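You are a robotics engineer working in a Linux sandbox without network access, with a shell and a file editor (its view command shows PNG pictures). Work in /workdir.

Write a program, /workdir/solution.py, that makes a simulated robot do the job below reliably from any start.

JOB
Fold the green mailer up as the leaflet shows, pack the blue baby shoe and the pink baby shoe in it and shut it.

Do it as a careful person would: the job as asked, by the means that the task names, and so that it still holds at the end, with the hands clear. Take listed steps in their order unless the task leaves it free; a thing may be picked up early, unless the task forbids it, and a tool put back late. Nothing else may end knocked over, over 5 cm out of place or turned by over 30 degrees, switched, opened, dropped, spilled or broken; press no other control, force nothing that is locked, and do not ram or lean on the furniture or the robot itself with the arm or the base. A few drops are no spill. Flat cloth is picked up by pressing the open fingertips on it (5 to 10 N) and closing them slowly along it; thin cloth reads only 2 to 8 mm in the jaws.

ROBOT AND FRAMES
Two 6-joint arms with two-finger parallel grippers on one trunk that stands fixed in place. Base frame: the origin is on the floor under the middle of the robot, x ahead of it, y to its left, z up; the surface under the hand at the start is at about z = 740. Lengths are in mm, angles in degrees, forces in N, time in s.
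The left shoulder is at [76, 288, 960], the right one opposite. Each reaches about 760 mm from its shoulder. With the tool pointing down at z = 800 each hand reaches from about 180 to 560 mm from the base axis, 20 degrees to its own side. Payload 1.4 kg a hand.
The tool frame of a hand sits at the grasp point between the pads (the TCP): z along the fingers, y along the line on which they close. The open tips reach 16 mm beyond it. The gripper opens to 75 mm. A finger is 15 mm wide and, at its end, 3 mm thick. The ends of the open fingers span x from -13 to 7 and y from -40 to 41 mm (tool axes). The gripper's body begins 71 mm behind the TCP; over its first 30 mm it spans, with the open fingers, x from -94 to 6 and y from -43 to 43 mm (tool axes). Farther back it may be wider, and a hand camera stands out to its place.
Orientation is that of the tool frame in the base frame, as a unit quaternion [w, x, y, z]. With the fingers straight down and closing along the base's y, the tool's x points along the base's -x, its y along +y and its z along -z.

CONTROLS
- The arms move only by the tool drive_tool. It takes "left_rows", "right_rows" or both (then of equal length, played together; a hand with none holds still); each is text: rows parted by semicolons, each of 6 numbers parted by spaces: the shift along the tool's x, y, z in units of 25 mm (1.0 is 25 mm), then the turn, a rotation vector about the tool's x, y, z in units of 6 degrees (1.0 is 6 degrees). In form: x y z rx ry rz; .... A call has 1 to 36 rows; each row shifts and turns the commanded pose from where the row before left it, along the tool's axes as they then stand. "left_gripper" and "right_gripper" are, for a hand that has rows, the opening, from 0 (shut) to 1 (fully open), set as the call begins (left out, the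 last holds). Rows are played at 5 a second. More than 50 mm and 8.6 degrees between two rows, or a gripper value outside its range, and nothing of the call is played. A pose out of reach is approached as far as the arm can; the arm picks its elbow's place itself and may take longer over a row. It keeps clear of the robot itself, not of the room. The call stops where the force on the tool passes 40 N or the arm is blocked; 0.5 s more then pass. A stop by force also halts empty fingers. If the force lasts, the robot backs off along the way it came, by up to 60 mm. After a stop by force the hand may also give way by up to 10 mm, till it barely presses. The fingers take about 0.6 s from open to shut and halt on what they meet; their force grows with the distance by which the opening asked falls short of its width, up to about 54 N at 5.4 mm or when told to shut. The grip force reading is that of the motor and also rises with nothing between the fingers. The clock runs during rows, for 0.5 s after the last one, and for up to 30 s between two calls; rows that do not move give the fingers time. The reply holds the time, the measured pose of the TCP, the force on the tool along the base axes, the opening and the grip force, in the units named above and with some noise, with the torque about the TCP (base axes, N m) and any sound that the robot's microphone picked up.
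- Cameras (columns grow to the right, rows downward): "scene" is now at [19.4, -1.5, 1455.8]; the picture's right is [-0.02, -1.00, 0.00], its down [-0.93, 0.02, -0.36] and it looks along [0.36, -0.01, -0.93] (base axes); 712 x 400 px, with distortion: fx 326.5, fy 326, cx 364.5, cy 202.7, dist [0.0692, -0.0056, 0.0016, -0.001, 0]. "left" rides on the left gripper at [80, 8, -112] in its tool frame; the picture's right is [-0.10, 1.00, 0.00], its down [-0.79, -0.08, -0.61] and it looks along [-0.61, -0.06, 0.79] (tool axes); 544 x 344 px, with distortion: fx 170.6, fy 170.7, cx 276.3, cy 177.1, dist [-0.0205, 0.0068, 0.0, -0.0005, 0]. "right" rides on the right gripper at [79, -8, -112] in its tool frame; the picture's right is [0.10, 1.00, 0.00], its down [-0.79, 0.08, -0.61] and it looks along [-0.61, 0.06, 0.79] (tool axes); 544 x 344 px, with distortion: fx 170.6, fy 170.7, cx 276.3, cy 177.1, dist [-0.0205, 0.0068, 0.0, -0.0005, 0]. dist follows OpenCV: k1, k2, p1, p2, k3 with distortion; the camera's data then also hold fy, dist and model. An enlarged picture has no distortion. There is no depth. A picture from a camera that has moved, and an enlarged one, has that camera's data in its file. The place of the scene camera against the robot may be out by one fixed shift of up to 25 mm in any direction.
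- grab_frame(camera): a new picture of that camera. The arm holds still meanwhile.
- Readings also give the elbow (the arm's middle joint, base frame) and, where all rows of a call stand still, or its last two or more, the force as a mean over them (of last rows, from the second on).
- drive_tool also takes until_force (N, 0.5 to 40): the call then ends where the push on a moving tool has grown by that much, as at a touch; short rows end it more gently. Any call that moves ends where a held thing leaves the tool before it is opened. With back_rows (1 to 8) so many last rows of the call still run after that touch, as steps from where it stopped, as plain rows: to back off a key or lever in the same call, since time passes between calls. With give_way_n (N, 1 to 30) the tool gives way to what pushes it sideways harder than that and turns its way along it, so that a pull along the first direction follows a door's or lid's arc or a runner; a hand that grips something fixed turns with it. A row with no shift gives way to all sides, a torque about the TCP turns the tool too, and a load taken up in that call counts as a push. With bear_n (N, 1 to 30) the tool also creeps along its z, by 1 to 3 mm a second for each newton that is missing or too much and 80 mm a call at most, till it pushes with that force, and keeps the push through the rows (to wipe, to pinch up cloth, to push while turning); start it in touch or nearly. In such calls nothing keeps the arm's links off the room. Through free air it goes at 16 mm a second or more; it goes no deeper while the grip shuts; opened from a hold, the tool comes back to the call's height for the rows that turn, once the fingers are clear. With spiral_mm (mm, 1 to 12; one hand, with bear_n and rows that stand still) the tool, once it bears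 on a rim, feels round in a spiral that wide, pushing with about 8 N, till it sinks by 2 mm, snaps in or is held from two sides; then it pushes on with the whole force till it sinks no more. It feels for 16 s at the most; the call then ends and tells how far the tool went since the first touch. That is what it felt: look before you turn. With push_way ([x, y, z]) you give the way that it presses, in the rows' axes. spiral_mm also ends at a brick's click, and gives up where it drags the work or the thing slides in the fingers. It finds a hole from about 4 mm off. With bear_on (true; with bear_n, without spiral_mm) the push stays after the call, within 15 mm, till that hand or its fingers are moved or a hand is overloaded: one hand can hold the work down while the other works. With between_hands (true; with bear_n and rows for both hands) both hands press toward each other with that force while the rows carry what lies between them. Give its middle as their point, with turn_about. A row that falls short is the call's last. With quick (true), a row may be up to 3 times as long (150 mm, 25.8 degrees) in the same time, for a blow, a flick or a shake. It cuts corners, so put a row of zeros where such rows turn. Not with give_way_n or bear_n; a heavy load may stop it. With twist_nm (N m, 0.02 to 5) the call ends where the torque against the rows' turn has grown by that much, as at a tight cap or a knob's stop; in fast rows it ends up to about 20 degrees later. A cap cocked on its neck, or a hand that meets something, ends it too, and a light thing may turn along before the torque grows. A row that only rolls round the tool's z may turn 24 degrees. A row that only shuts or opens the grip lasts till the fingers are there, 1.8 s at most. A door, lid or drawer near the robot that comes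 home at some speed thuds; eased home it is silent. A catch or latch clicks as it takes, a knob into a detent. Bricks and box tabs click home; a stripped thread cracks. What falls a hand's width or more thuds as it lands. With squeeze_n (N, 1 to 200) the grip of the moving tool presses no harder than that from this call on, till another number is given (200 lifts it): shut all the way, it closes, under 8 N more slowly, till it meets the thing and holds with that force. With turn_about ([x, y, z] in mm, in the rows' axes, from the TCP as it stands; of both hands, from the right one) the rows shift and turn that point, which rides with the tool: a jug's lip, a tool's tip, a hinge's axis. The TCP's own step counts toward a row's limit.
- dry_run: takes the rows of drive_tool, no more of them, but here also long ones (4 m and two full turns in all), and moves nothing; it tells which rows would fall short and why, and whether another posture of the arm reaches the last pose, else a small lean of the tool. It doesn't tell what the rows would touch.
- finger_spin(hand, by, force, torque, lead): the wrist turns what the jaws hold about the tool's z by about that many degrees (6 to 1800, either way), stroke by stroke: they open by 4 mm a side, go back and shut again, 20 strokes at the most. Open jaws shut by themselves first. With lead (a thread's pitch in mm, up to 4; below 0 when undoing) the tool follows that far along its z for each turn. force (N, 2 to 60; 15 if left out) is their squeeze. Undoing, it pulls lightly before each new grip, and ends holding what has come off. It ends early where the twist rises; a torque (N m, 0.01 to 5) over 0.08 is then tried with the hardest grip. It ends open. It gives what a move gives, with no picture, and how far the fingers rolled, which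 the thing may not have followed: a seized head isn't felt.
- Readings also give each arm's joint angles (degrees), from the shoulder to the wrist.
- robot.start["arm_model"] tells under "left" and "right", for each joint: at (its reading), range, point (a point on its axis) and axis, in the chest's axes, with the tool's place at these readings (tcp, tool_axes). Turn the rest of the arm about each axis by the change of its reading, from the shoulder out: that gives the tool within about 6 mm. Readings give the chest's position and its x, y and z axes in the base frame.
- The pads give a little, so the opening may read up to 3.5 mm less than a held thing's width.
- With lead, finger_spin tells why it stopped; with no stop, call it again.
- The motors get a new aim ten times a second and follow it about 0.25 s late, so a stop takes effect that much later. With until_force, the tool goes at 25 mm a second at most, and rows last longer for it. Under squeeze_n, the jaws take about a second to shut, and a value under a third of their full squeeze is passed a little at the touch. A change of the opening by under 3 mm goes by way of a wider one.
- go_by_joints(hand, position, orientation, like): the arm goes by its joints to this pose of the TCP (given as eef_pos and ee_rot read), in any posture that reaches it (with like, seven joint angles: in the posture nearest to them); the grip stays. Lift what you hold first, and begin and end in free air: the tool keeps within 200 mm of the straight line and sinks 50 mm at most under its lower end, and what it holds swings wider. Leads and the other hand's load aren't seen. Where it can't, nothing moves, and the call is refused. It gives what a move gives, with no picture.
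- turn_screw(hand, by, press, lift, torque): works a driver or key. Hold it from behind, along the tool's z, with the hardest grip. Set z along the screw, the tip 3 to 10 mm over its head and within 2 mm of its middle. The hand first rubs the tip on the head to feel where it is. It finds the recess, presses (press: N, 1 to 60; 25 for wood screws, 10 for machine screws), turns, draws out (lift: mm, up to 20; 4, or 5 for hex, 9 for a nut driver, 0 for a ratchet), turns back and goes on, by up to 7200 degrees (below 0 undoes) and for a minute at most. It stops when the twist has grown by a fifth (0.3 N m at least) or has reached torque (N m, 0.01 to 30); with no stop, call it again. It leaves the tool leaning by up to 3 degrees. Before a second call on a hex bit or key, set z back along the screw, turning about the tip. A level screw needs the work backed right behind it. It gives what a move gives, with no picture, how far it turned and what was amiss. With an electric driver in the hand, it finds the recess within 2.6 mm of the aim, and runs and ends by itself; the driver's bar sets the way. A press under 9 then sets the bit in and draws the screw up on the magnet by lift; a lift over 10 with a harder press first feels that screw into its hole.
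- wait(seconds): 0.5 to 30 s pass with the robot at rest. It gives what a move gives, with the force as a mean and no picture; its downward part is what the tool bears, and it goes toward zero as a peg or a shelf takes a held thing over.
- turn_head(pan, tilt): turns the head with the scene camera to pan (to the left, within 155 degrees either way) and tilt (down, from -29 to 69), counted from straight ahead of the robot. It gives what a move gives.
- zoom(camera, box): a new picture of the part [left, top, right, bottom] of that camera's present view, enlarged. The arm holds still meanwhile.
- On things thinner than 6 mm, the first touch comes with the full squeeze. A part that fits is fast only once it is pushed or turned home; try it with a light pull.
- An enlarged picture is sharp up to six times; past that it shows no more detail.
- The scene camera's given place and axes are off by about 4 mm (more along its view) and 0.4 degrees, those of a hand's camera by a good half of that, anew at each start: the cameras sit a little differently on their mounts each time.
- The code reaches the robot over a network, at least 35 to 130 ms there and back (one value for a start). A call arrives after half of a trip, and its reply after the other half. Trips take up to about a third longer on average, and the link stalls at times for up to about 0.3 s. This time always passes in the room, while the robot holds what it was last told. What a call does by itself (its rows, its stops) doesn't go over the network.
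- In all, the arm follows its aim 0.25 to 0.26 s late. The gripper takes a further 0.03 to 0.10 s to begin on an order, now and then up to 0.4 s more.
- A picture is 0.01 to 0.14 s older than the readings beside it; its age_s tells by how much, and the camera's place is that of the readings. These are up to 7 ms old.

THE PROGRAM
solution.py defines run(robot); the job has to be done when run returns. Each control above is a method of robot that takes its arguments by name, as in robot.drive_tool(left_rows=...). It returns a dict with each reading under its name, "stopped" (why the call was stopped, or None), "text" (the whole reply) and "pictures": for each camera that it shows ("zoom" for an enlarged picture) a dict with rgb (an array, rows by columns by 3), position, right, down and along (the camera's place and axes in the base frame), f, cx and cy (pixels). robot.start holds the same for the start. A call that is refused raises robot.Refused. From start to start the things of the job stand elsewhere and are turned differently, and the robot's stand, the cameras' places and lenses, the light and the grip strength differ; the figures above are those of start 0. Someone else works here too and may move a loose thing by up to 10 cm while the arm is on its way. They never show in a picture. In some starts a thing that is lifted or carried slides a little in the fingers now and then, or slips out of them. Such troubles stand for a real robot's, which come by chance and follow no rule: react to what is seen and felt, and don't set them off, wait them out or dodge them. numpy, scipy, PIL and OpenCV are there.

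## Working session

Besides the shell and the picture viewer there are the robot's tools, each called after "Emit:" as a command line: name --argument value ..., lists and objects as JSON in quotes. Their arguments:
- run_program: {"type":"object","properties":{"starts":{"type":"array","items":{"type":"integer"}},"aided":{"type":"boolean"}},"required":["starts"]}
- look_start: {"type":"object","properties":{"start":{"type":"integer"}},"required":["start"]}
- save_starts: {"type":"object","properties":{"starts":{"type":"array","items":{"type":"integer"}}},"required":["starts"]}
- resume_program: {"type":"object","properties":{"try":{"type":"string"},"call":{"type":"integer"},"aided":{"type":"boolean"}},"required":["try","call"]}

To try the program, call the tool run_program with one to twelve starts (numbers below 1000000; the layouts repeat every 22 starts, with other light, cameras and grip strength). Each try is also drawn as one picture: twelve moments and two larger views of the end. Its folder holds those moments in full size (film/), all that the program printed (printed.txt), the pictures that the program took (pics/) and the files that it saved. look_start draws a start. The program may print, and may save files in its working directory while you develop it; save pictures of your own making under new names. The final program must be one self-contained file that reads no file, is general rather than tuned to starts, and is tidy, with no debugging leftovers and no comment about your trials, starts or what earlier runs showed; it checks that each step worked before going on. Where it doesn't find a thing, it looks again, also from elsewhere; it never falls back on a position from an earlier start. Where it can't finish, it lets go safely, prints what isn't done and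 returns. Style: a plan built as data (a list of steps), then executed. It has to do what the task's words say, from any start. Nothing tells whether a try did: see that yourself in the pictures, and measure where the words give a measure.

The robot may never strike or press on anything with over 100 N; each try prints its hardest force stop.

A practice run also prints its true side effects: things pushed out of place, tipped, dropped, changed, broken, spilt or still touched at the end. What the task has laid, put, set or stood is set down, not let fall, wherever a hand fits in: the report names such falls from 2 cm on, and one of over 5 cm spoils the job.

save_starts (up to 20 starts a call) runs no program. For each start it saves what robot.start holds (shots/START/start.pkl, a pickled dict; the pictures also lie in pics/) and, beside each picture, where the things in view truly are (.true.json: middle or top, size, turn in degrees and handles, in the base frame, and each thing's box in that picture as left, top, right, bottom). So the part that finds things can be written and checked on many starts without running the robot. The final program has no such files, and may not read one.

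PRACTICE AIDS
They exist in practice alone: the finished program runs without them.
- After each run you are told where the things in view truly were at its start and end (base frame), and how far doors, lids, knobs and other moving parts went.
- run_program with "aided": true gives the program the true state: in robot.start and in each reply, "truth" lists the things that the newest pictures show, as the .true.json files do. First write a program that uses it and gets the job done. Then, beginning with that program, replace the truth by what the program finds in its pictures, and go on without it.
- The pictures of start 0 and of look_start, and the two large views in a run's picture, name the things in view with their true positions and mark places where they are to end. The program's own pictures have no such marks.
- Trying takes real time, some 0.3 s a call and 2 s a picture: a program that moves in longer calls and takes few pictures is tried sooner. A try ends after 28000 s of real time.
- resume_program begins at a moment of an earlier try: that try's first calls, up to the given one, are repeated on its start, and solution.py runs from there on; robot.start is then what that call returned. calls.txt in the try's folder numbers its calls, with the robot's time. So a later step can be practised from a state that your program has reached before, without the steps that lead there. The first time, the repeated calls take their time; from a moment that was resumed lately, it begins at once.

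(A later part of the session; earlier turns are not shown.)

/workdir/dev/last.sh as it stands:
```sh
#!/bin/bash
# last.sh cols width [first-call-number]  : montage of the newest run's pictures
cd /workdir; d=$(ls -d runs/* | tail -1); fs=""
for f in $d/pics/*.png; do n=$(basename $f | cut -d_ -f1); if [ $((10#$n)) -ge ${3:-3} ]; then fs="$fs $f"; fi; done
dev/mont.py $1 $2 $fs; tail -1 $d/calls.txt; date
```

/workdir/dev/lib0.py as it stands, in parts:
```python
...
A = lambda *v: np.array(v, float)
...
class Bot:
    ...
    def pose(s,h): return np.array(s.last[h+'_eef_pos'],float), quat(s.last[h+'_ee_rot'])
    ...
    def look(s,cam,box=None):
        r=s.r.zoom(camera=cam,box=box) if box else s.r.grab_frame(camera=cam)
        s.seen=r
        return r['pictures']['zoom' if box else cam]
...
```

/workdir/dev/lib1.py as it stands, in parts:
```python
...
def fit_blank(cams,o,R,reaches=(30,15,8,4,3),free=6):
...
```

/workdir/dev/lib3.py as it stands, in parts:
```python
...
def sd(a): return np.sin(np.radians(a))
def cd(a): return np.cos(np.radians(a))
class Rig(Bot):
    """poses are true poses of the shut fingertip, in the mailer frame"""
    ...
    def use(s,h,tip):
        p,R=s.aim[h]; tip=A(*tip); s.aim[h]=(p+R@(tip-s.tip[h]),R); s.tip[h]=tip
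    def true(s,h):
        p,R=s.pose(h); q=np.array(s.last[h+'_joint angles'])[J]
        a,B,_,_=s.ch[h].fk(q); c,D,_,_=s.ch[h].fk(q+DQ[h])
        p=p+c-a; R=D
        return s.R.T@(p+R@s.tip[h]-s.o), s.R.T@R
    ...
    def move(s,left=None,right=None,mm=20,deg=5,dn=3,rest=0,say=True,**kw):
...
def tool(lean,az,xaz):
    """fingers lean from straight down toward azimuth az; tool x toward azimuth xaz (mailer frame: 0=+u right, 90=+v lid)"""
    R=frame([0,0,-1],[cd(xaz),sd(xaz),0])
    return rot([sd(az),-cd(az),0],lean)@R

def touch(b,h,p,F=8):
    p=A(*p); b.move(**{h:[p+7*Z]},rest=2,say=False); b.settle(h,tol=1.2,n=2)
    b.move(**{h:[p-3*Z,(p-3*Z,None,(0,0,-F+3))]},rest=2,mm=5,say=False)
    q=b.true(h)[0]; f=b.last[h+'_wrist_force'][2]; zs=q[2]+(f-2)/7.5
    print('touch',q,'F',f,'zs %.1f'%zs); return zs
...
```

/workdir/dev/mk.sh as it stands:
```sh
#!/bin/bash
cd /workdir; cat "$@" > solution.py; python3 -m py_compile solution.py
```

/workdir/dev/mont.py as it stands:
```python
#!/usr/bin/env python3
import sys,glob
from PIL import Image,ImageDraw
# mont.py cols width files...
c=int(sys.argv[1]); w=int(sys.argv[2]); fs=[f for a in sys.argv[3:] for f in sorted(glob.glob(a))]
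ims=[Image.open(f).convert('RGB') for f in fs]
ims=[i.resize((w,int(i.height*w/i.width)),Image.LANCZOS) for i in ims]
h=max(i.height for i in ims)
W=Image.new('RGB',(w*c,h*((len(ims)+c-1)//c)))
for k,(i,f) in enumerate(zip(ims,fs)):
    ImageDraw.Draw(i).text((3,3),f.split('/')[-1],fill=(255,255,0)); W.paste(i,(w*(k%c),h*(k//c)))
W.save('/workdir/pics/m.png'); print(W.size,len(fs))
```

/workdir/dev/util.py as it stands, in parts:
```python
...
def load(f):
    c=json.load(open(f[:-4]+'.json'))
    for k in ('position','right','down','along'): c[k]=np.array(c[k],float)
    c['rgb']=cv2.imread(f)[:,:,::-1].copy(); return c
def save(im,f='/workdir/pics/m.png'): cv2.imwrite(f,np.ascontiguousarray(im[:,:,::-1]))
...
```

Emit:
run_program --starts '[12]' --aided true

```text
start 12: the program ran to its end; ended at 87 s after 52 calls; force stops 0; side effects: shoe mailer is still touched; picture: runs/019_start12/film.png
truly, at the start (base frame, mm): green mailer middle [386.0, -37.0, 741.0], turned -80.0 degrees; blue baby shoe middle [400.0, 349.0, 768.0], turned -22.0 degrees; green mailer inside top [390.0, -37.0, 743.0], turned -80.0 degrees; pink baby shoe middle [468.0, -381.0, 768.0], turned -26.0 degrees; green mailer right front ear middle [309.0, -167.0, 741.0], turned to -0.0 degrees (shut 90.0, open 0.0); green mailer left wall top middle [356.0, 125.0, 741.0], turned to 0.0 degrees (shut 90.0, open 0.0); green mailer left inner wall middle [349.0, 163.0, 741.0], turned to 0.0 degrees (shut 90.0, open 0.0); green mailer left outer wall middle [363.0, 86.0, 741.0], turned to -0.0 degrees (shut 90.0, open 0.0); green mailer left front ear middle [268.0, 57.0, 741.0], turned to -0.0 degrees (shut 90.0, open 0.0); green mailer front wall middle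 [288.0, -55.0, 741.0], turned to 0.0 degrees (shut 90.0, open 0.0); green mailer right outer wall middle [409.0, -160.0, 741.0], turned to 0.0 degrees (shut 90.0, open 0.0); green mailer right wall top middle [416.0, -199.0, 741.0], turned to 0.0 degrees (shut 90.0, open 0.0); green mailer right inner wall middle [423.0, -238.0, 741.0], turned to 0.0 degrees (shut 90.0, open 0.0); green mailer left back ear middle [463.0, 93.0, 741.0], turned to 0.0 degrees (shut 90.0, open 0.0); green mailer right back ear middle [504.0, -131.0, 741.0], turned to 0.0 degrees (shut 90.0, open 0.0); green mailer back wall middle [485.0, -19.0, 741.0], turned to -0.0 degrees (shut 90.0, open 0.0)
truly, at the end (base frame, mm): green mailer middle [387.0, -40.0, 741.0], turned -79.0 degrees; blue baby shoe middle [400.0, 349.0, 768.0], turned -22.0 degrees; green mailer inside top [391.0, -39.0, 743.0], turned -79.0 degrees; pink baby shoe middle [468.0, -381.0, 768.0], turned -26.0 degrees; green mailer left outer wall middle [364.0, 83.0, 742.0], turned to 0.0 degrees (shut 90.0, open 0.0); green mailer right back ear middle [506.0, -133.0, 742.0], turned to 0.9 degrees (shut 90.0, open 0.0); green mailer front wall middle [289.0, -58.0, 741.0], turned to 0.0 degrees (shut 90.0, open 0.0); green mailer back wall middle [486.0, -21.0, 741.0], turned to 0.0 degrees (shut 90.0, open 0.0); green mailer left front ear middle [269.0, 54.0, 742.0], turned to 0.0 degrees (shut 90.0, open 0.0); green mailer left wall top middle [357.0, 122.0, 742.0], turned to -0.0 degrees (shut 90.0, open 0.0); green mailer left back ear middle [464.0, 91.0, 742.0], turned to 0.0 degrees (shut 90.0, open 0.0); green mailer right wall top middle [418.0, -202.0, 742.0], turned to -0.5 degrees (shut 90.0, open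 0.0); green mailer right outer wall middle [411.0, -162.0, 742.0], turned to 0.5 degrees (shut 90.0, open 0.0); green mailer right inner wall middle [425.0, -240.0, 742.0], turned to -0.4 degrees (shut 90.0, open 0.0); green mailer right lid wing middle [603.0, -105.0, 742.0], turned to -0.0 degrees (shut 90.0, open 0.0); green mailer left inner wall middle [349.0, 161.0, 742.0], turned to -0.0 degrees (shut 90.0, open 0.0)
truly, parts that move: green mailer right front ear turns from 90 (shut) to 0 (open) degrees: -0 at the start, -0 to 0.3 on the way, 0.2 at the end; green mailer left wall top turns from 90 (shut) to 0 (open) degrees: 0 at the start, 0 to 0 on the way, -0 at the end; green mailer left inner wall turns from 90 (shut) to 0 (open) degrees: 0 at the start, 0 to 0 on the way, -0 at the end; green mailer left outer wall turns from 90 (shut) to 0 (open) degrees: -0 at the start, -0 to -0 on the way, 0 at the end; green mailer left front ear turns from 90 (shut) to 0 (open) degrees: -0 at the start, -0 to -0 on the way, 0 at the end; green mailer front wall turns from 90 (shut) to 0 (open) degrees: 0 at the start, 0 to 0 on the way, 0 at the end; green mailer right outer wall turns from 90 (shut) to 0 (open) degrees: 0 at the start, 0 to 0.5 on the way, 0.5 at the end; green mailer right wall top turns from 90 (shut) to 0 (open) degrees: 0 at the start, -0.5 to 0 on the way, -0.5 at the end
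t7 l aim [-30.   0.  -9.] err [-3.6 -2.6  8.7] F [-11.1  -2.4  23.1] w 0.1
touch [149.9 -95.9  -2.2] F 9.1 zs -1.2
[-30.6   0.   48.4] [-4.  -0.  -6.9] is [-41.4  -1.8  45.5] F [-0.5  0.9 -1.9] 0.3 0.0
[15.   0.   5.1] [0. 0. 0.] is [11.3 -1.9  7.7] F [-1.   0.1  1.1] 0.3 0.0
[-37.9   0.   46.7] [0. 0. 0.] is [-42.3   0.2  45. ] F [ 0.7  0.5 -2.3] 0.3 0.0
[7.7 0.  7.4] [0. 0. 0.] is [ 1.6  0.4 10. ] F [ 0.1 -0.   1.1] 0.3 0.0
[-62.    0.   51.9] [0. 0. 0.] is [-66.   -0.   51.3] F [ 1.8 -1.6 -0.1] 0.3 0.0
[7.7 0.  7.4] [0. 0. 0.] is [ 5.  -0.2  8.1] F [-0.3 -0.7  1.1] 0.3 0.0
[-91.7   0.   43.9] [0. 0. 0.] is [-94.8  -0.5  45.3] F [ 1.3 -1.1  0.5] 0.3 0.0
[7.7 0.  7.4] [0. 0. 0.] is [6.5 0.1 8.5] F [-0.3  0.2  1. ] 0.3 0.0
[-106.1    0.    32.2] [0. 0. 0.] is [-109.8   -0.5   33.6] F [ 0.8 -2.2 -0.1] 0.3 0.0
[7.7 0.  7.4] [0. 0. 0.] is [ 5.1 -0.1  8.7] F [-0.2 -0.2  1.1] 0.2 0.0
[30.  0. 80.] [0. 0. 0.] is [28.1 -1.9 79.9] F [ 0.   0.8 -1.7] 0.2 0.0
touch [243.2  -1.7  -2.5] F 8.0 zs -1.7
[-21.7   0.   71.8] [-6.9 -0.  -4. ] is [-41.6  -2.7  68.5] F [ 0.9  0.  -1. ] 0.5 -0.5 -0.4
[15.   0.   4.6] [0. 0. 0.] is [12.9 -1.2  5.8] F [-0.4  0.3  1.3] 0.5 -0.5 -0.4
[30.  0. 80.] [0. 0. 0.] is [28.5  1.  74.8] F [ 0.2  0.7 -1.5] 0.5 -0.5 -0.4
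touch [151.4  92.6  -2.6] F 8.3 zs -1.8
[-9.7  0.  26.9] [-6.9 -0.  -4. ] is [-7.  -1.3 15.8] F [ 9.3  1.4 -0.2] 15.2 0.0
[15.   0.   4.5] [0. 0. 0.] is [11.4 -3.5  6.1] F [-0.1  0.8  1.4] 0.9 0.0
[30.  0. 80.] [0. 0. 0.] is [26.4 -1.4 75.3] F [-0.1 -0.9 -1.4] 0.9 0.0
```

```bash
cd /workdir; dev/last.sh 6 300
```

```text
(1800, 570) 17
52 86.7 s zoom
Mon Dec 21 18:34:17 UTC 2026
```

View /workdir/pics/m.png

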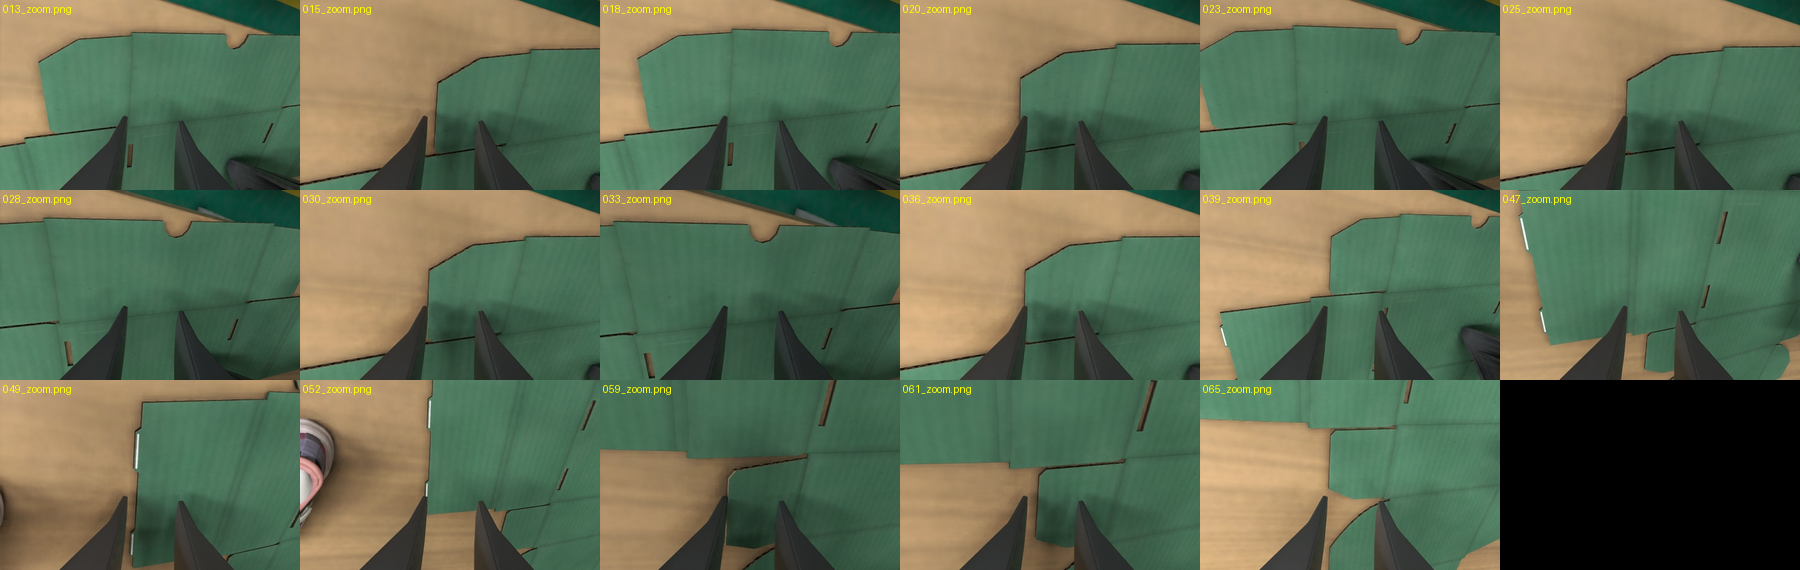

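```bash
cd /workdir; cat > dev/e.py <<'E'
import os
def ang(b,key):
    return ' '.join('%.1f'%t['now'] for k in key for t in b.seen['truth'] if t['name'].endswith(k))
def run(robot):
    b=Rig(robot,(386,-37),-80)
    robot.turn_head(pan=0,tilt=60); b.scene=b.look('scene')
    b.move(left=[((-30,0,60),tool(25,30,-110))],lg=0,say=False)
    b.move(left=[(-30,0,12),(-30,0,-9)],mm=10,rest=2)
    h='right'; d=A(1,0,0); w=30
    for e,lean,key,fs in ((A(143.5,95,0),55,['right back ear','back wall'],(0,5,10,20,10)),(A(236.8,0,0),35,['right outer wall','right wall top','right inner wall'],(10,))):
        R=tool(lean,180,-90); sg=np.sign(R[:,1]@d)
        b.use(h,(-1,sg*(w/2+1),16))
        b.move(right=[(e+10*d+60*Z,R,(0,0,0))],rg=w/75,say=False)
        zs=touch(b,h,e+9*d,F=4)
        def step(*p,box=[175,75,375,201],**k):
            b.move(right=list(p),say=False,**k); c=b.look(h,box)
            print(b.aim[h][0]-e,b.F[h],'is',b.true(h)[0]-e,'F',b.R.T@A(*b.last[h+'_wrist_force']),ang(b,key))
            return c
        for f in fs:
            c=step((e+9*d+zs*Z,None,-f*Z),box=[72,0,472,253],rest=1)
            o,Q,n,res=fit_blank([c],b.o,b.R)
            Rc=np.column_stack([c['right'],c['down'],c['along']]); p,Rt=b.pose(h)
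            print('   pnp tip',np.round(Q.T@(p+Rt@b.tip[h]-o)-e,2).tolist(),n,round(res,2))
        for x,f in ((2,5),(-3,10),(-10,12),(-18,12)):
            step((e+x*d+zs*Z,None,-10*Z-f*d),rest=1,mm=3)
        step((e-10*d+(zs+10)*Z,None,-3*d),rest=1,mm=3)
        b.move(right=[(e+30*d+20*Z,None,(0,0,0)),e+30*d+80*Z],say=False)
E
dev/mk.sh dev/lib0.py dev/lib1.py dev/lib2.py dev/lib3.py dev/e.py
```

```text
(no output)
```

Emit:
run_program --starts '[12]' --aided true

```text
start 12: the program ran to its end; ended at 52 s after 48 calls; force stops 0; side effects: shoe mailer is still touched; picture: runs/020_start12/film.png
truly, at the start (base frame, mm): green mailer middle [386.0, -37.0, 741.0], turned -80.0 degrees; blue baby shoe middle [400.0, 349.0, 768.0], turned -22.0 degrees; green mailer inside top [390.0, -37.0, 743.0], turned -80.0 degrees; pink baby shoe middle [468.0, -381.0, 768.0], turned -26.0 degrees; green mailer right front ear middle [309.0, -167.0, 741.0], turned to -0.0 degrees (shut 90.0, open 0.0); green mailer left wall top middle [356.0, 125.0, 741.0], turned to 0.0 degrees (shut 90.0, open 0.0); green mailer left inner wall middle [349.0, 163.0, 741.0], turned to 0.0 degrees (shut 90.0, open 0.0); green mailer left outer wall middle [363.0, 86.0, 741.0], turned to -0.0 degrees (shut 90.0, open 0.0); green mailer left front ear middle [268.0, 57.0, 741.0], turned to -0.0 degrees (shut 90.0, open 0.0); green mailer front wall middle [288.0, -55.0, 741.0], turned to 0.0 degrees (shut 90.0, open 0.0); green mailer right outer wall middle [409.0, -160.0, 741.0], turned to 0.0 degrees (shut 90.0, open 0.0); green mailer right wall top middle [416.0, -199.0, 741.0], turned to 0.0 degrees (shut 90.0, open 0.0); green mailer right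 inner wall middle [423.0, -238.0, 741.0], turned to 0.0 degrees (shut 90.0, open 0.0); green mailer left back ear middle [463.0, 93.0, 741.0], turned to 0.0 degrees (shut 90.0, open 0.0); green mailer right back ear middle [504.0, -131.0, 741.0], turned to 0.0 degrees (shut 90.0, open 0.0); green mailer back wall middle [485.0, -19.0, 741.0], turned to -0.0 degrees (shut 90.0, open 0.0)
truly, at the end (base frame, mm): green mailer middle [387.0, -41.0, 741.0], turned -80.0 degrees; blue baby shoe middle [400.0, 349.0, 768.0], turned -22.0 degrees; green mailer inside top [391.0, -40.0, 743.0], turned -80.0 degrees; pink baby shoe middle [460.0, -394.0, 768.0], turned -3.0 degrees; green mailer left outer wall middle [366.0, 82.0, 742.0], turned to 0.1 degrees (shut 90.0, open 0.0); green mailer front wall middle [288.0, -58.0, 742.0], turned to 0.1 degrees (shut 90.0, open 0.0); green mailer back wall middle [486.0, -23.0, 741.0], turned to 0.0 degrees (shut 90.0, open 0.0); green mailer right inner wall middle [422.0, -242.0, 742.0], turned to 0.2 degrees (shut 90.0, open 0.0); green mailer left front ear middle [270.0, 54.0, 742.0], turned to 0.0 degrees (shut 90.0, open 0.0); green mailer left wall top middle [359.0, 122.0, 742.0], turned to -0.0 degrees (shut 90.0, open 0.0); green mailer left back ear middle [465.0, 88.0, 742.0], turned to 0.0 degrees (shut 90.0, open 0.0); green mailer right wall top middle [415.0, -203.0, 742.0], turned to -0.2 degrees (shut 90.0, open 0.0); green mailer left inner wall middle [352.0, 160.0, 742.0], turned to -0.0 degrees (shut 90.0, open 0.0); green mailer right outer wall middle [409.0, -164.0, 742.0], turned to 0.0 degrees (shut 90.0, open 0.0); green mailer right front ear middle [309.0, -170.0, 742.0], turned to 0.0 degrees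 (shut 90.0, open 0.0); green mailer right back ear middle [504.0, -136.0, 742.0], turned to 0.4 degrees (shut 90.0, open 0.0)
truly, parts that move: green mailer right front ear turns from 90 (shut) to 0 (open) degrees: -0 at the start, -0 to -0 on the way, 0 at the end; green mailer left wall top turns from 90 (shut) to 0 (open) degrees: 0 at the start, 0 to 0 on the way, -0 at the end; green mailer left inner wall turns from 90 (shut) to 0 (open) degrees: 0 at the start, 0 to 0 on the way, -0 at the end; green mailer left outer wall turns from 90 (shut) to 0 (open) degrees: -0 at the start, -0 to 0.1 on the way, 0.1 at the end; green mailer left front ear turns from 90 (shut) to 0 (open) degrees: -0 at the start, -0 to -0 on the way, 0 at the end; green mailer front wall turns from 90 (shut) to 0 (open) degrees: 0 at the start, 0 to 0.1 on the way, 0.1 at the end; green mailer right outer wall turns from 90 (shut) to 0 (open) degrees: 0 at the start, 0 to 0 on the way, 0 at the end; green mailer right wall top turns from 90 (shut) to 0 (open) degrees: 0 at the start, -0.2 to 0 on the way, -0.2 at the end
3.9  -0.2] F 4.6 zs 0.1
[9.  0.  0.1] [0. 0. 0.] is [7.4 3.4 2. ] F [-0.  -0.2  1. ] 0.0 0.0
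   pnp tip [11.42, 1.88, 1.94] 128 0.23
[9.  0.  0.1] [-0. -0. -5.] is [ 7.1  0.6 -1.4] F [3.4 4.2 8.6] 0.0 0.0
   pnp tip [10.57, -1.13, -0.45] 124 0.23
[9.  0.  0.1] [ -0.  -0. -10.] is [ 7.9  0.3 -3.3] F [ 5.1  6.1 14. ] 0.0 0.0
   pnp tip [10.66, -1.0, -1.11] 123 0.24
[9.  0.  0.1] [ -0.  -0. -20.] is [ 8.4 -1.1 -7.2] F [ 4.   4.4 23.4] 0.0 0.0
   pnp tip [10.02, -0.46, -1.95] 122 0.25
[9.  0.  0.1] [ -0.  -0. -10.] is [ 8.   0.3 -2.9] F [-0.6 -1.6 10.6] 0.0 0.0
   pnp tip [10.43, -1.05, -0.61] 124 0.26
[2.  0.  0.1] [ -5.  -0. -10.] is [ 4.2 -0.  -2.5] F [14.1  4.9 15. ] 0.0 0.0
[-3.   0.   0.1] [-10.  -0. -10.] is [-5.7 -1.9 -1.8] F [17.1  2.9 14.8] 0.0 0.0
[-10.    0.    0.1] [-12.  -0. -10.] is [-8.7 -2.4 -1.8] F [22.2  4.1 16.4] -0.1 0.0
[-18.    0.    0.1] [-12.  -0. -10.] is [-10.5  -3.1  -3. ] F [27.4  2.4 20.8] -0.1 0.0
[-10.    0.   10.1] [-3. -0. -0.] is [-5.4 -0.7  3.4] F [ 7.   2.  -1.4] 1.4 0.0
!! joint margin -99
['right hand out of reach, approached as far as the arm can: row 5 (row 5: joint 4 at its end (1 is at the shoulder); short by 20.0 mm and 0.0 degrees)']
!! joint margin -99
['right hand out of reach, approached as far as the arm can: row 4 (row 4: joint 4 at its end (1 is at the shoulder); short by 7.0 mm and 3.0 degrees)']
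!! joint margin -99
['right hand out of reach, approached as far as the arm can: row 1 (row 1: joint 4 at its end (1 is at the shoulder); short by 9.0 mm and 1.0 degrees)']
!! joint margin -99
['right hand out of reach, approached as far as the arm can: row 2 (row 2: joint 4 at its end (1 is at the shoulder); short by 27.0 mm and 4.0 degrees)']
!! joint margin -99
!! joint margin -99
touch [232.5   4.5   2.7] F 8.1 zs 3.5
!! joint margin -99
[9.  0.  3.5] [ -0.  -0. -10.] is [-3.   5.1  1.4] F [ 0.2 -1.4  7.1] 0.0 -0.1 0.1
   pnp tip [-7.66, 5.49, 2.39] 91 0.43
!! joint margin -99
[2.  0.  3.5] [ -5.  -0. -10.] is [-6.   5.8  1.7] F [ 5.9 -5.3 11.1] 0.0 -0.1 0.1
!! joint margin -99
[-3.   0.   3.5] [-10.  -0. -10.] is [-13.2   6.5   1.7] F [ 6.2 -3.5 11.2] 0.0 -0.1 0.1
!! joint margin -99
[-10.    0.    3.5] [-12.  -0. -10.] is [-15.7   7.    1.3] F [13.2 -9.9 21.9] -0.0 -0.2 0.2
!! joint margin -99
[-18.    0.    3.5] [-12.  -0. -10.] is [-29.    7.7   2.4] F [ 6.4 -4.4 10.7] 0.0 -0.2 0.2
!! joint margin -99
[-10.    0.   13.5] [-3. -0. -0.] is [-16.7   1.7   6.9] F [ 2.4  3.6 -1.8] 0.0 -0.2 0.2
!! joint margin -99
```

```bash
cd /workdir; dev/last.sh 6 300; cat $(ls -d runs/*|tail -1)/printed.txt | head -12
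```

```text
(1800, 570) 16
48 51.6 s drive_tool
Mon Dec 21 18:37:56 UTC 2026
t7 l aim [-30.   0.  -9.] err [-3.6 -2.3  8.5] F [-11.6  -2.4  24.5] w 0.1
touch [151.   93.9  -0.2] F 4.6 zs 0.1
[9.  0.  0.1] [0. 0. 0.] is [7.4 3.4 2. ] F [-0.  -0.2  1. ] 0.0 0.0
   pnp tip [11.42, 1.88, 1.94] 128 0.23
[9.  0.  0.1] [-0. -0. -5.] is [ 7.1  0.6 -1.4] F [3.4 4.2 8.6] 0.0 0.0
   pnp tip [10.57, -1.13, -0.45] 124 0.23
[9.  0.  0.1] [ -0.  -0. -10.] is [ 7.9  0.3 -3.3] F [ 5.1  6.1 14. ] 0.0 0.0
   pnp tip [10.66, -1.0, -1.11] 123 0.24
[9.  0.  0.1] [ -0.  -0. -20.] is [ 8.4 -1.1 -7.2] F [ 4.   4.4 23.4] 0.0 0.0
   pnp tip [10.02, -0.46, -1.95] 122 0.25
[9.  0.  0.1] [ -0.  -0. -10.] is [ 8.   0.3 -2.9] F [-0.6 -1.6 10.6] 0.0 0.0
   pnp tip [10.43, -1.05, -0.61] 124 0.26
```

View /workdir/pics/m.png

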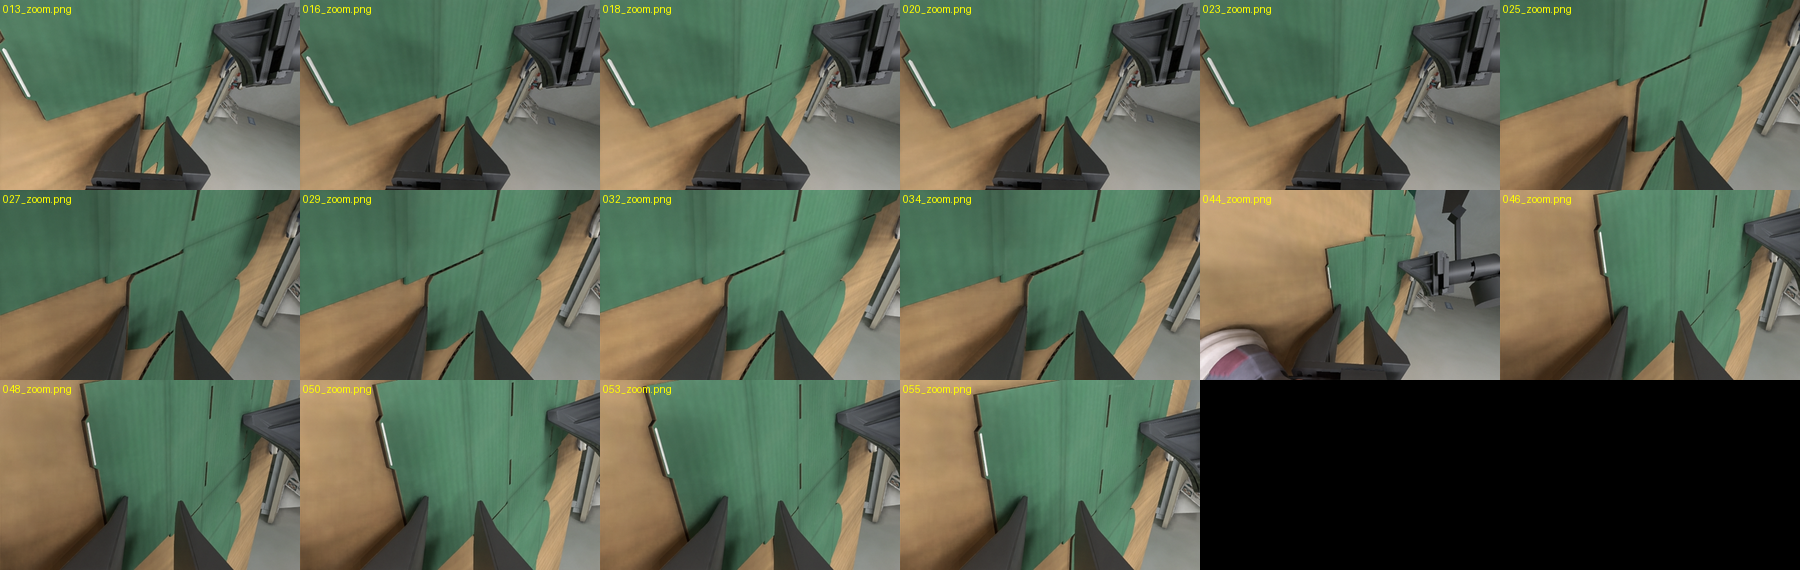

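```bash
cd /workdir; cat > dev/e.py <<'E'
import os
def ang(b,key):
    return ' '.join('%.1f'%t['now'] for k in key for t in b.seen['truth'] if t['name'].endswith(k))
def run(robot):
    b=Rig(robot,(386,-37),-80)
    robot.turn_head(pan=0,tilt=60); b.scene=b.look('scene')
    b.move(left=[((-30,0,60),tool(25,30,-110))],lg=0,say=False)
    b.move(left=[(-30,0,12),(-30,0,-9)],mm=10,rest=2)
    h='right'; d=A(1,0,0); w=30
    for e,L,lean,key,first,tops in ((A(143.5,-95,0),59.3,15,['right front ear','front wall'],60,(70,95,120,140)),(A(236.8,0,0),149,15,['right outer wall','right wall top','right inner wall'],40,()),(A(143.5,95,0),59.3,15,['right back ear','back wall'],60,())):
        R=tool(lean,180,-90); sg=np.sign(R[:,1]@d)
        b.use(h,(-1,sg*(w/2+1),16))
        b.move(right=[(e+10*d+40*Z,R,(0,0,0))],rg=w/75,say=False)
        zs=touch(b,h,e+6*d,F=5)
        def step(*p,**k):
            b.move(right=list(p),say=False,**k); b.look(h,[175,75,375,201])
            print(b.aim[h][0]-e,'is',b.true(h)[0]-e,'F',b.R.T@A(*b.last[h+'_wrist_force']),ang(b,key))
        c=e-L*d+(zs+1.3)*Z; r=lambda a:cd(a)*d+sd(a)*Z
        step((e+zs*Z,None,-2*d-Z),(e-2*d+zs*Z,None,-5*d),(e-2*d+zs*Z,None,-10*d),dn=2,rest=2)
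        step(*[(c+(L-2)*r(a)-1.3*Z,None,-9*r(a)) for a in np.arange(5,first+1,5)],dn=2,mm=7)
        step((c+(L+3)*r(first),None,(0,0,0)),c+(L+15)*r(first),c+(L+15)*r(first/2),c+(L+15)*d+5*Z)
        at=lambda a,q=L:(c+q*r(a)+8*R[:,2],None,(0,0,0))
        for top in tops:
            step(*[at(a) for a in np.arange(12,top+1,6)],rest=1)
            step(*[at(a) for a in np.arange(top,30,-5)],at(25,L+10),at(12,L+12),rest=1)
        b.move(right=[e+30*d+20*Z,e+30*d+80*Z],say=False)
E
dev/mk.sh dev/lib0.py dev/lib1.py dev/lib2.py dev/lib3.py dev/e.py
```

```text
(no output)
```

Emit:
run_program --starts '[12]' --aided true

```text
start 12: the program ran to its end; ended at 92 s after 54 calls; force stops 0; side effects: shoe mailer is still touched; picture: runs/021_start12/film.png
truly, at the start (base frame, mm): green mailer middle [386.0, -37.0, 741.0], turned -80.0 degrees; blue baby shoe middle [400.0, 349.0, 768.0], turned -22.0 degrees; green mailer inside top [390.0, -37.0, 743.0], turned -80.0 degrees; pink baby shoe middle [468.0, -381.0, 768.0], turned -26.0 degrees; green mailer right front ear middle [309.0, -167.0, 741.0], turned to -0.0 degrees (shut 90.0, open 0.0); green mailer left wall top middle [356.0, 125.0, 741.0], turned to 0.0 degrees (shut 90.0, open 0.0); green mailer left inner wall middle [349.0, 163.0, 741.0], turned to 0.0 degrees (shut 90.0, open 0.0); green mailer left outer wall middle [363.0, 86.0, 741.0], turned to -0.0 degrees (shut 90.0, open 0.0); green mailer left front ear middle [268.0, 57.0, 741.0], turned to -0.0 degrees (shut 90.0, open 0.0); green mailer front wall middle [288.0, -55.0, 741.0], turned to 0.0 degrees (shut 90.0, open 0.0); green mailer right outer wall middle [409.0, -160.0, 741.0], turned to 0.0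 degrees (shut 90.0, open 0.0); green mailer right wall top middle [416.0, -199.0, 741.0], turned to 0.0 degrees (shut 90.0, open 0.0); green mailer right inner wall middle [423.0, -238.0, 741.0], turned to 0.0 degrees (shut 90.0, open 0.0); green mailer left back ear middle [463.0, 93.0, 741.0], turned to 0.0 degrees (shut 90.0, open 0.0); green mailer right back ear middle [504.0, -131.0, 741.0], turned to 0.0 degrees (shut 90.0, open 0.0); green mailer back wall middle [485.0, -19.0, 741.0], turned to -0.0 degrees (shut 90.0, open 0.0)
truly, at the end (base frame, mm): green mailer middle [387.0, -40.0, 741.0], turned -79.0 degrees; blue baby shoe middle [400.0, 349.0, 768.0], turned -22.0 degrees; green mailer inside top [391.0, -39.0, 743.0], turned -79.0 degrees; pink baby shoe middle [468.0, -381.0, 768.0], turned -26.0 degrees; green mailer left outer wall middle [364.0, 83.0, 742.0], turned to 0.0 degrees (shut 90.0, open 0.0); green mailer right back ear middle [505.0, -132.0, 750.0], turned to 17.0 degrees (shut 90.0, open 0.0); green mailer front wall middle [289.0, -58.0, 741.0], turned to 0.0 degrees (shut 90.0, open 0.0); green mailer back wall middle [486.0, -21.0, 741.0], turned to 0.0 degrees (shut 90.0, open 0.0); green mailer left front ear middle [269.0, 54.0, 742.0], turned to 0.0 degrees (shut 90.0, open 0.0); green mailer left wall top middle [357.0, 123.0, 742.0], turned to -0.0 degrees (shut 90.0, open 0.0); green mailer left back ear middle [464.0, 91.0, 742.0], turned to 0.0 degrees (shut 90.0, open 0.0); green mailer right wall top middle [417.0, -202.0, 742.0], turned to -0.6 degrees (shut 90.0, open 0.0); green mailer right outer wall middle [410.0, -162.0, 742.0], turned to 0.6 degrees (shut 90.0, open 0.0); green mailer right inner wall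 middle [424.0, -240.0, 742.0], turned to -0.5 degrees (shut 90.0, open 0.0); green mailer right lid wing middle [603.0, -106.0, 742.0], turned to -0.0 degrees (shut 90.0, open 0.0); green mailer left inner wall middle [350.0, 161.0, 742.0], turned to -0.0 degrees (shut 90.0, open 0.0)
truly, parts that move: green mailer right front ear turns from 90 (shut) to 0 (open) degrees: -0 at the start, -0 to 146 on the way, 51.6 at the end; green mailer left wall top turns from 90 (shut) to 0 (open) degrees: 0 at the start, 0 to 0 on the way, -0 at the end; green mailer left inner wall turns from 90 (shut) to 0 (open) degrees: 0 at the start, 0 to 0 on the way, -0 at the end; green mailer left outer wall turns from 90 (shut) to 0 (open) degrees: -0 at the start, -0 to -0 on the way, 0 at the end; green mailer left front ear turns from 90 (shut) to 0 (open) degrees: -0 at the start, -0 to -0 on the way, 0 at the end; green mailer front wall turns from 90 (shut) to 0 (open) degrees: 0 at the start, 0 to 0.1 on the way, 0 at the end; green mailer right outer wall turns from 90 (shut) to 0 (open) degrees: 0 at the start, 0 to 0.6 on the way, 0.6 at the end; green mailer right wall top turns from 90 (shut) to 0 (open) degrees: 0 at the start, -0.6 to 0 on the way, -0.6 at the end
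t7 l aim [-30.   0.  -9.] err [-4.1 -2.8  8.6] F [-10.5  -1.8  23.5] w 0.1
touch [149.8 -96.   -2.3] F 7.1 zs -1.6
[-2.   0.  -1.6] is [-2.5 -1.1 -1.5] F [12.1  1.4  4.4] -0.0 0.0
[-30.6   0.   48. ] is [-20.5  -1.   42.2] F [8.6 0.3 5.8] 47.7 0.0
[15.   0.   4.7] is [14.5 -4.1  5.8] F [-0.1 -0.5  1.8] 16.3 0.0
[-37.3   0.   46.1] is [-37.1  -0.8  44.1] F [ 0.6 -0.6 -2.7] 68.0 0.1
[8.4 0.  6.8] is [ 6.8 -0.7  7.1] F [-0.6 -0.9  0.4] 22.1 0.0
[-61.4   0.   51.3] is [-61.5   0.1  49.5] F [ 1.3 -1.1 -1.3] 95.6 0.0
[8.4 0.  6.8] is [ 8.2 -1.1  7.3] F [ 0.6 -1.7  2.5] 21.6 0.0
[-91.    0.   43.3] is [-89.1  -2.2  42.7] F [ 0.9 -1.9  0.9] 127.4 0.0
[8.4 0.  6.8] is [ 7.  -1.3  7.4] F [-0.4 -0.2  1. ] 23.0 0.0
[-105.4    0.    31.6] is [-104.    -2.8   32.3] F [ 2.2 -2.6  0.4] 146.0 0.0
[8.4 0.  6.8] is [6.6 0.6 9.1] F [-1.  -0.5  1.7] 25.6 0.0
touch [242.9  -0.4  -2.4] F 5.9 zs -1.9
[-2.   0.  -1.9] is [-3.  -0.6 -1.4] F [12.  -0.7  3.7] 0.0 -0.0 -0.0
[-36.4   0.   92.6] is [-57.2  -0.9  88.3] F [ 0.6 -0.2 -1.5] 0.6 -0.6 -0.5
[15.   0.   4.4] is [12.7 -1.3  6.9] F [-1.  -0.1  0.4] 0.6 -0.6 -0.5
touch [150.   94.3  -2.3] F 6.6 zs -1.7
[-2.   0.  -1.7] is [-5.4 -1.  -0.9] F [10.4 -0.1  3.5] -0.0 0.0
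[-30.6   0.   47.9] is [-16.4  -0.6  35.3] F [9.7 3.5 3.7] 37.3 0.0
[15.   0.   4.6] is [14.2 -2.   7.5] F [ 0.5 -1.   0.6] 17.9 0.0
```

```bash
cd /workdir
python3 - <<'E'
import json,glob
from PIL import Image,ImageDraw
W=Image.new('RGB',(5*400,4*250))
for n in range(20):
    im=Image.open(f'shots/{n}/pics/000_scene.png').convert('RGB').crop((100,0,660,350)).resize((400,250),Image.LANCZOS)
    ImageDraw.Draw(im).text((3,3),str(n),fill=(255,0,0)); W.paste(im,(400*(n%5),250*(n//5)))
    T={}
    for c in ('scene','left','right'):
        for t in json.load(open(f'shots/{n}/pics/000_{c}.true.json')): T.setdefault(t['name'],t)
    print(n,*['%s %d,%d,%d'%(k.split()[0][:4],*t['centre'][:2],t.get('yaw',0)) for k,t in sorted(T.items()) if 'centre' in t and 'now' not in t],sep=' | ')
W.save('pics/m.png')
E
```

```text
Traceback (most recent call last):
  File "<stdin>", line 9, in <module>
TypeError: string indices must be integers, not 'str'
```

View /workdir/pics/m.png

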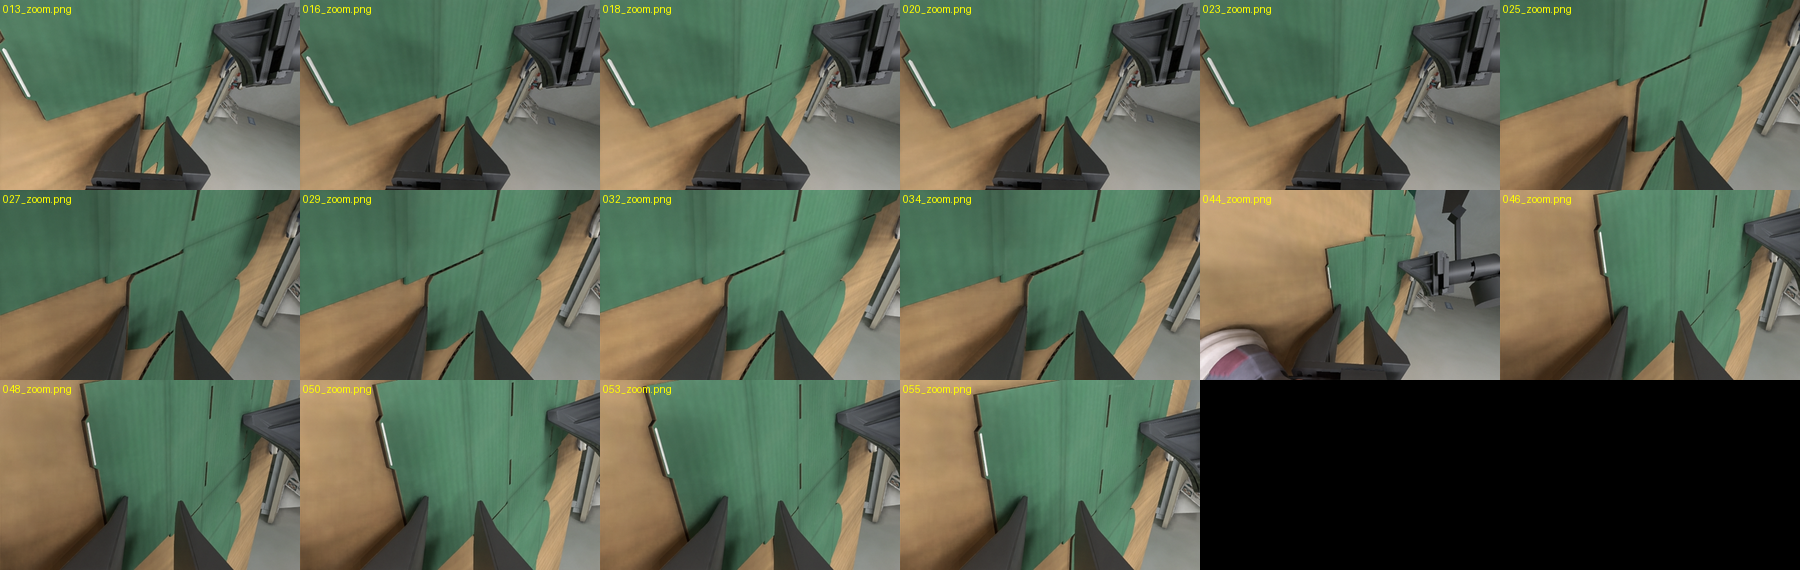

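```bash
cd /workdir; python3 - <<'E'
import json,glob
from PIL import Image,ImageDraw
W=Image.new('RGB',(5*400,4*250))
for n in range(20):
    im=Image.open(f'shots/{n}/pics/000_scene.png').convert('RGB').crop((100,0,660,350)).resize((400,250),Image.LANCZOS)
    ImageDraw.Draw(im).text((3,3),str(n),fill=(255,0,0)); W.paste(im,(400*(n%5),250*(n//5)))
    T={}
    for c in ('scene','left','right'):
        for t in json.load(open(f'shots/{n}/pics/000_{c}.true.json'))['things']: T.setdefault(t['name'],t)
    print(n,*['%s %d,%d,%d'%(k.split()[0][:4],*t['centre'][:2],t.get('yaw',0)) for k,t in sorted(T.items()) if 'centre' in t and 'now' not in t],sep=' | ')
W.save('pics/m.png')
E
```

```text
0 | blue 279,275,-154 | gree 287,-49,-98 | pink 393,-482,-59 | yell 305,-650,0
1 | blue 353,404,-23 | gree 433,162,-117 | pink 440,-321,-150 | yell 405,-500,0
2 | blue 492,495,13 | gree 507,203,171 | pink 348,-257,-145 | yell 405,-500,0
3 | blue 442,264,-112 | gree 488,-71,53 | pink 348,-352,-164
4 | blue 545,338,73 | gree 342,-59,-54 | pink 312,-331,-64
5 | blue 322,467,-162 | gree 385,57,-5 | pink 368,-302,-19
6 | blue 455,422,132 | gree 443,74,-155 | pink 340,-368,80 | yell 355,-550,0
7 | blue 365,456,163 | gree 407,171,-70 | pink 502,-261,-174 | yell 405,-550,0
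8 | blue 447,395,67 | gree 413,105,-52 | leaf 633,-352,-82 | pink 416,-344,-26 | yell 305,-550,0
9 | blue 297,466,-146 | gree 436,136,-122 | leaf 636,-323,-71 | pink 372,-291,63 | yell 305,-550,0
10 | blue 371,321,-153 | gree 354,1,-72 | pink 318,-359,-20
11 | blue 412,362,-112 | gree 498,-157,18 | pink 400,-449,103
12 | blue 400,349,-22 | gree 386,-37,-80 | pink 468,-381,-26
13 | blue 558,469,-179 | gree 426,120,-76 | pink 538,-248,1 | yell 455,-500,0
14 | blue 343,278,-44 | gree 502,-160,19 | pink 305,-538,-23 | yell 355,-700,0
15 | blue 425,320,151 | gree 443,-108,10 | pink 412,-431,-132
16 | blue 331,274,-146 | gree 309,-39,-54 | pink 367,-373,-1
17 | blue 528,386,-147 | gree 486,44,129 | pink 592,-239,32 | yell 455,-500,0
18 | blue 363,413,168 | gree 408,102,-62 | pink 419,-274,-178 | yell 405,-500,0
19 | blue 581,346,-69 | gree 459,28,32 | pink 466,-256,-68
```

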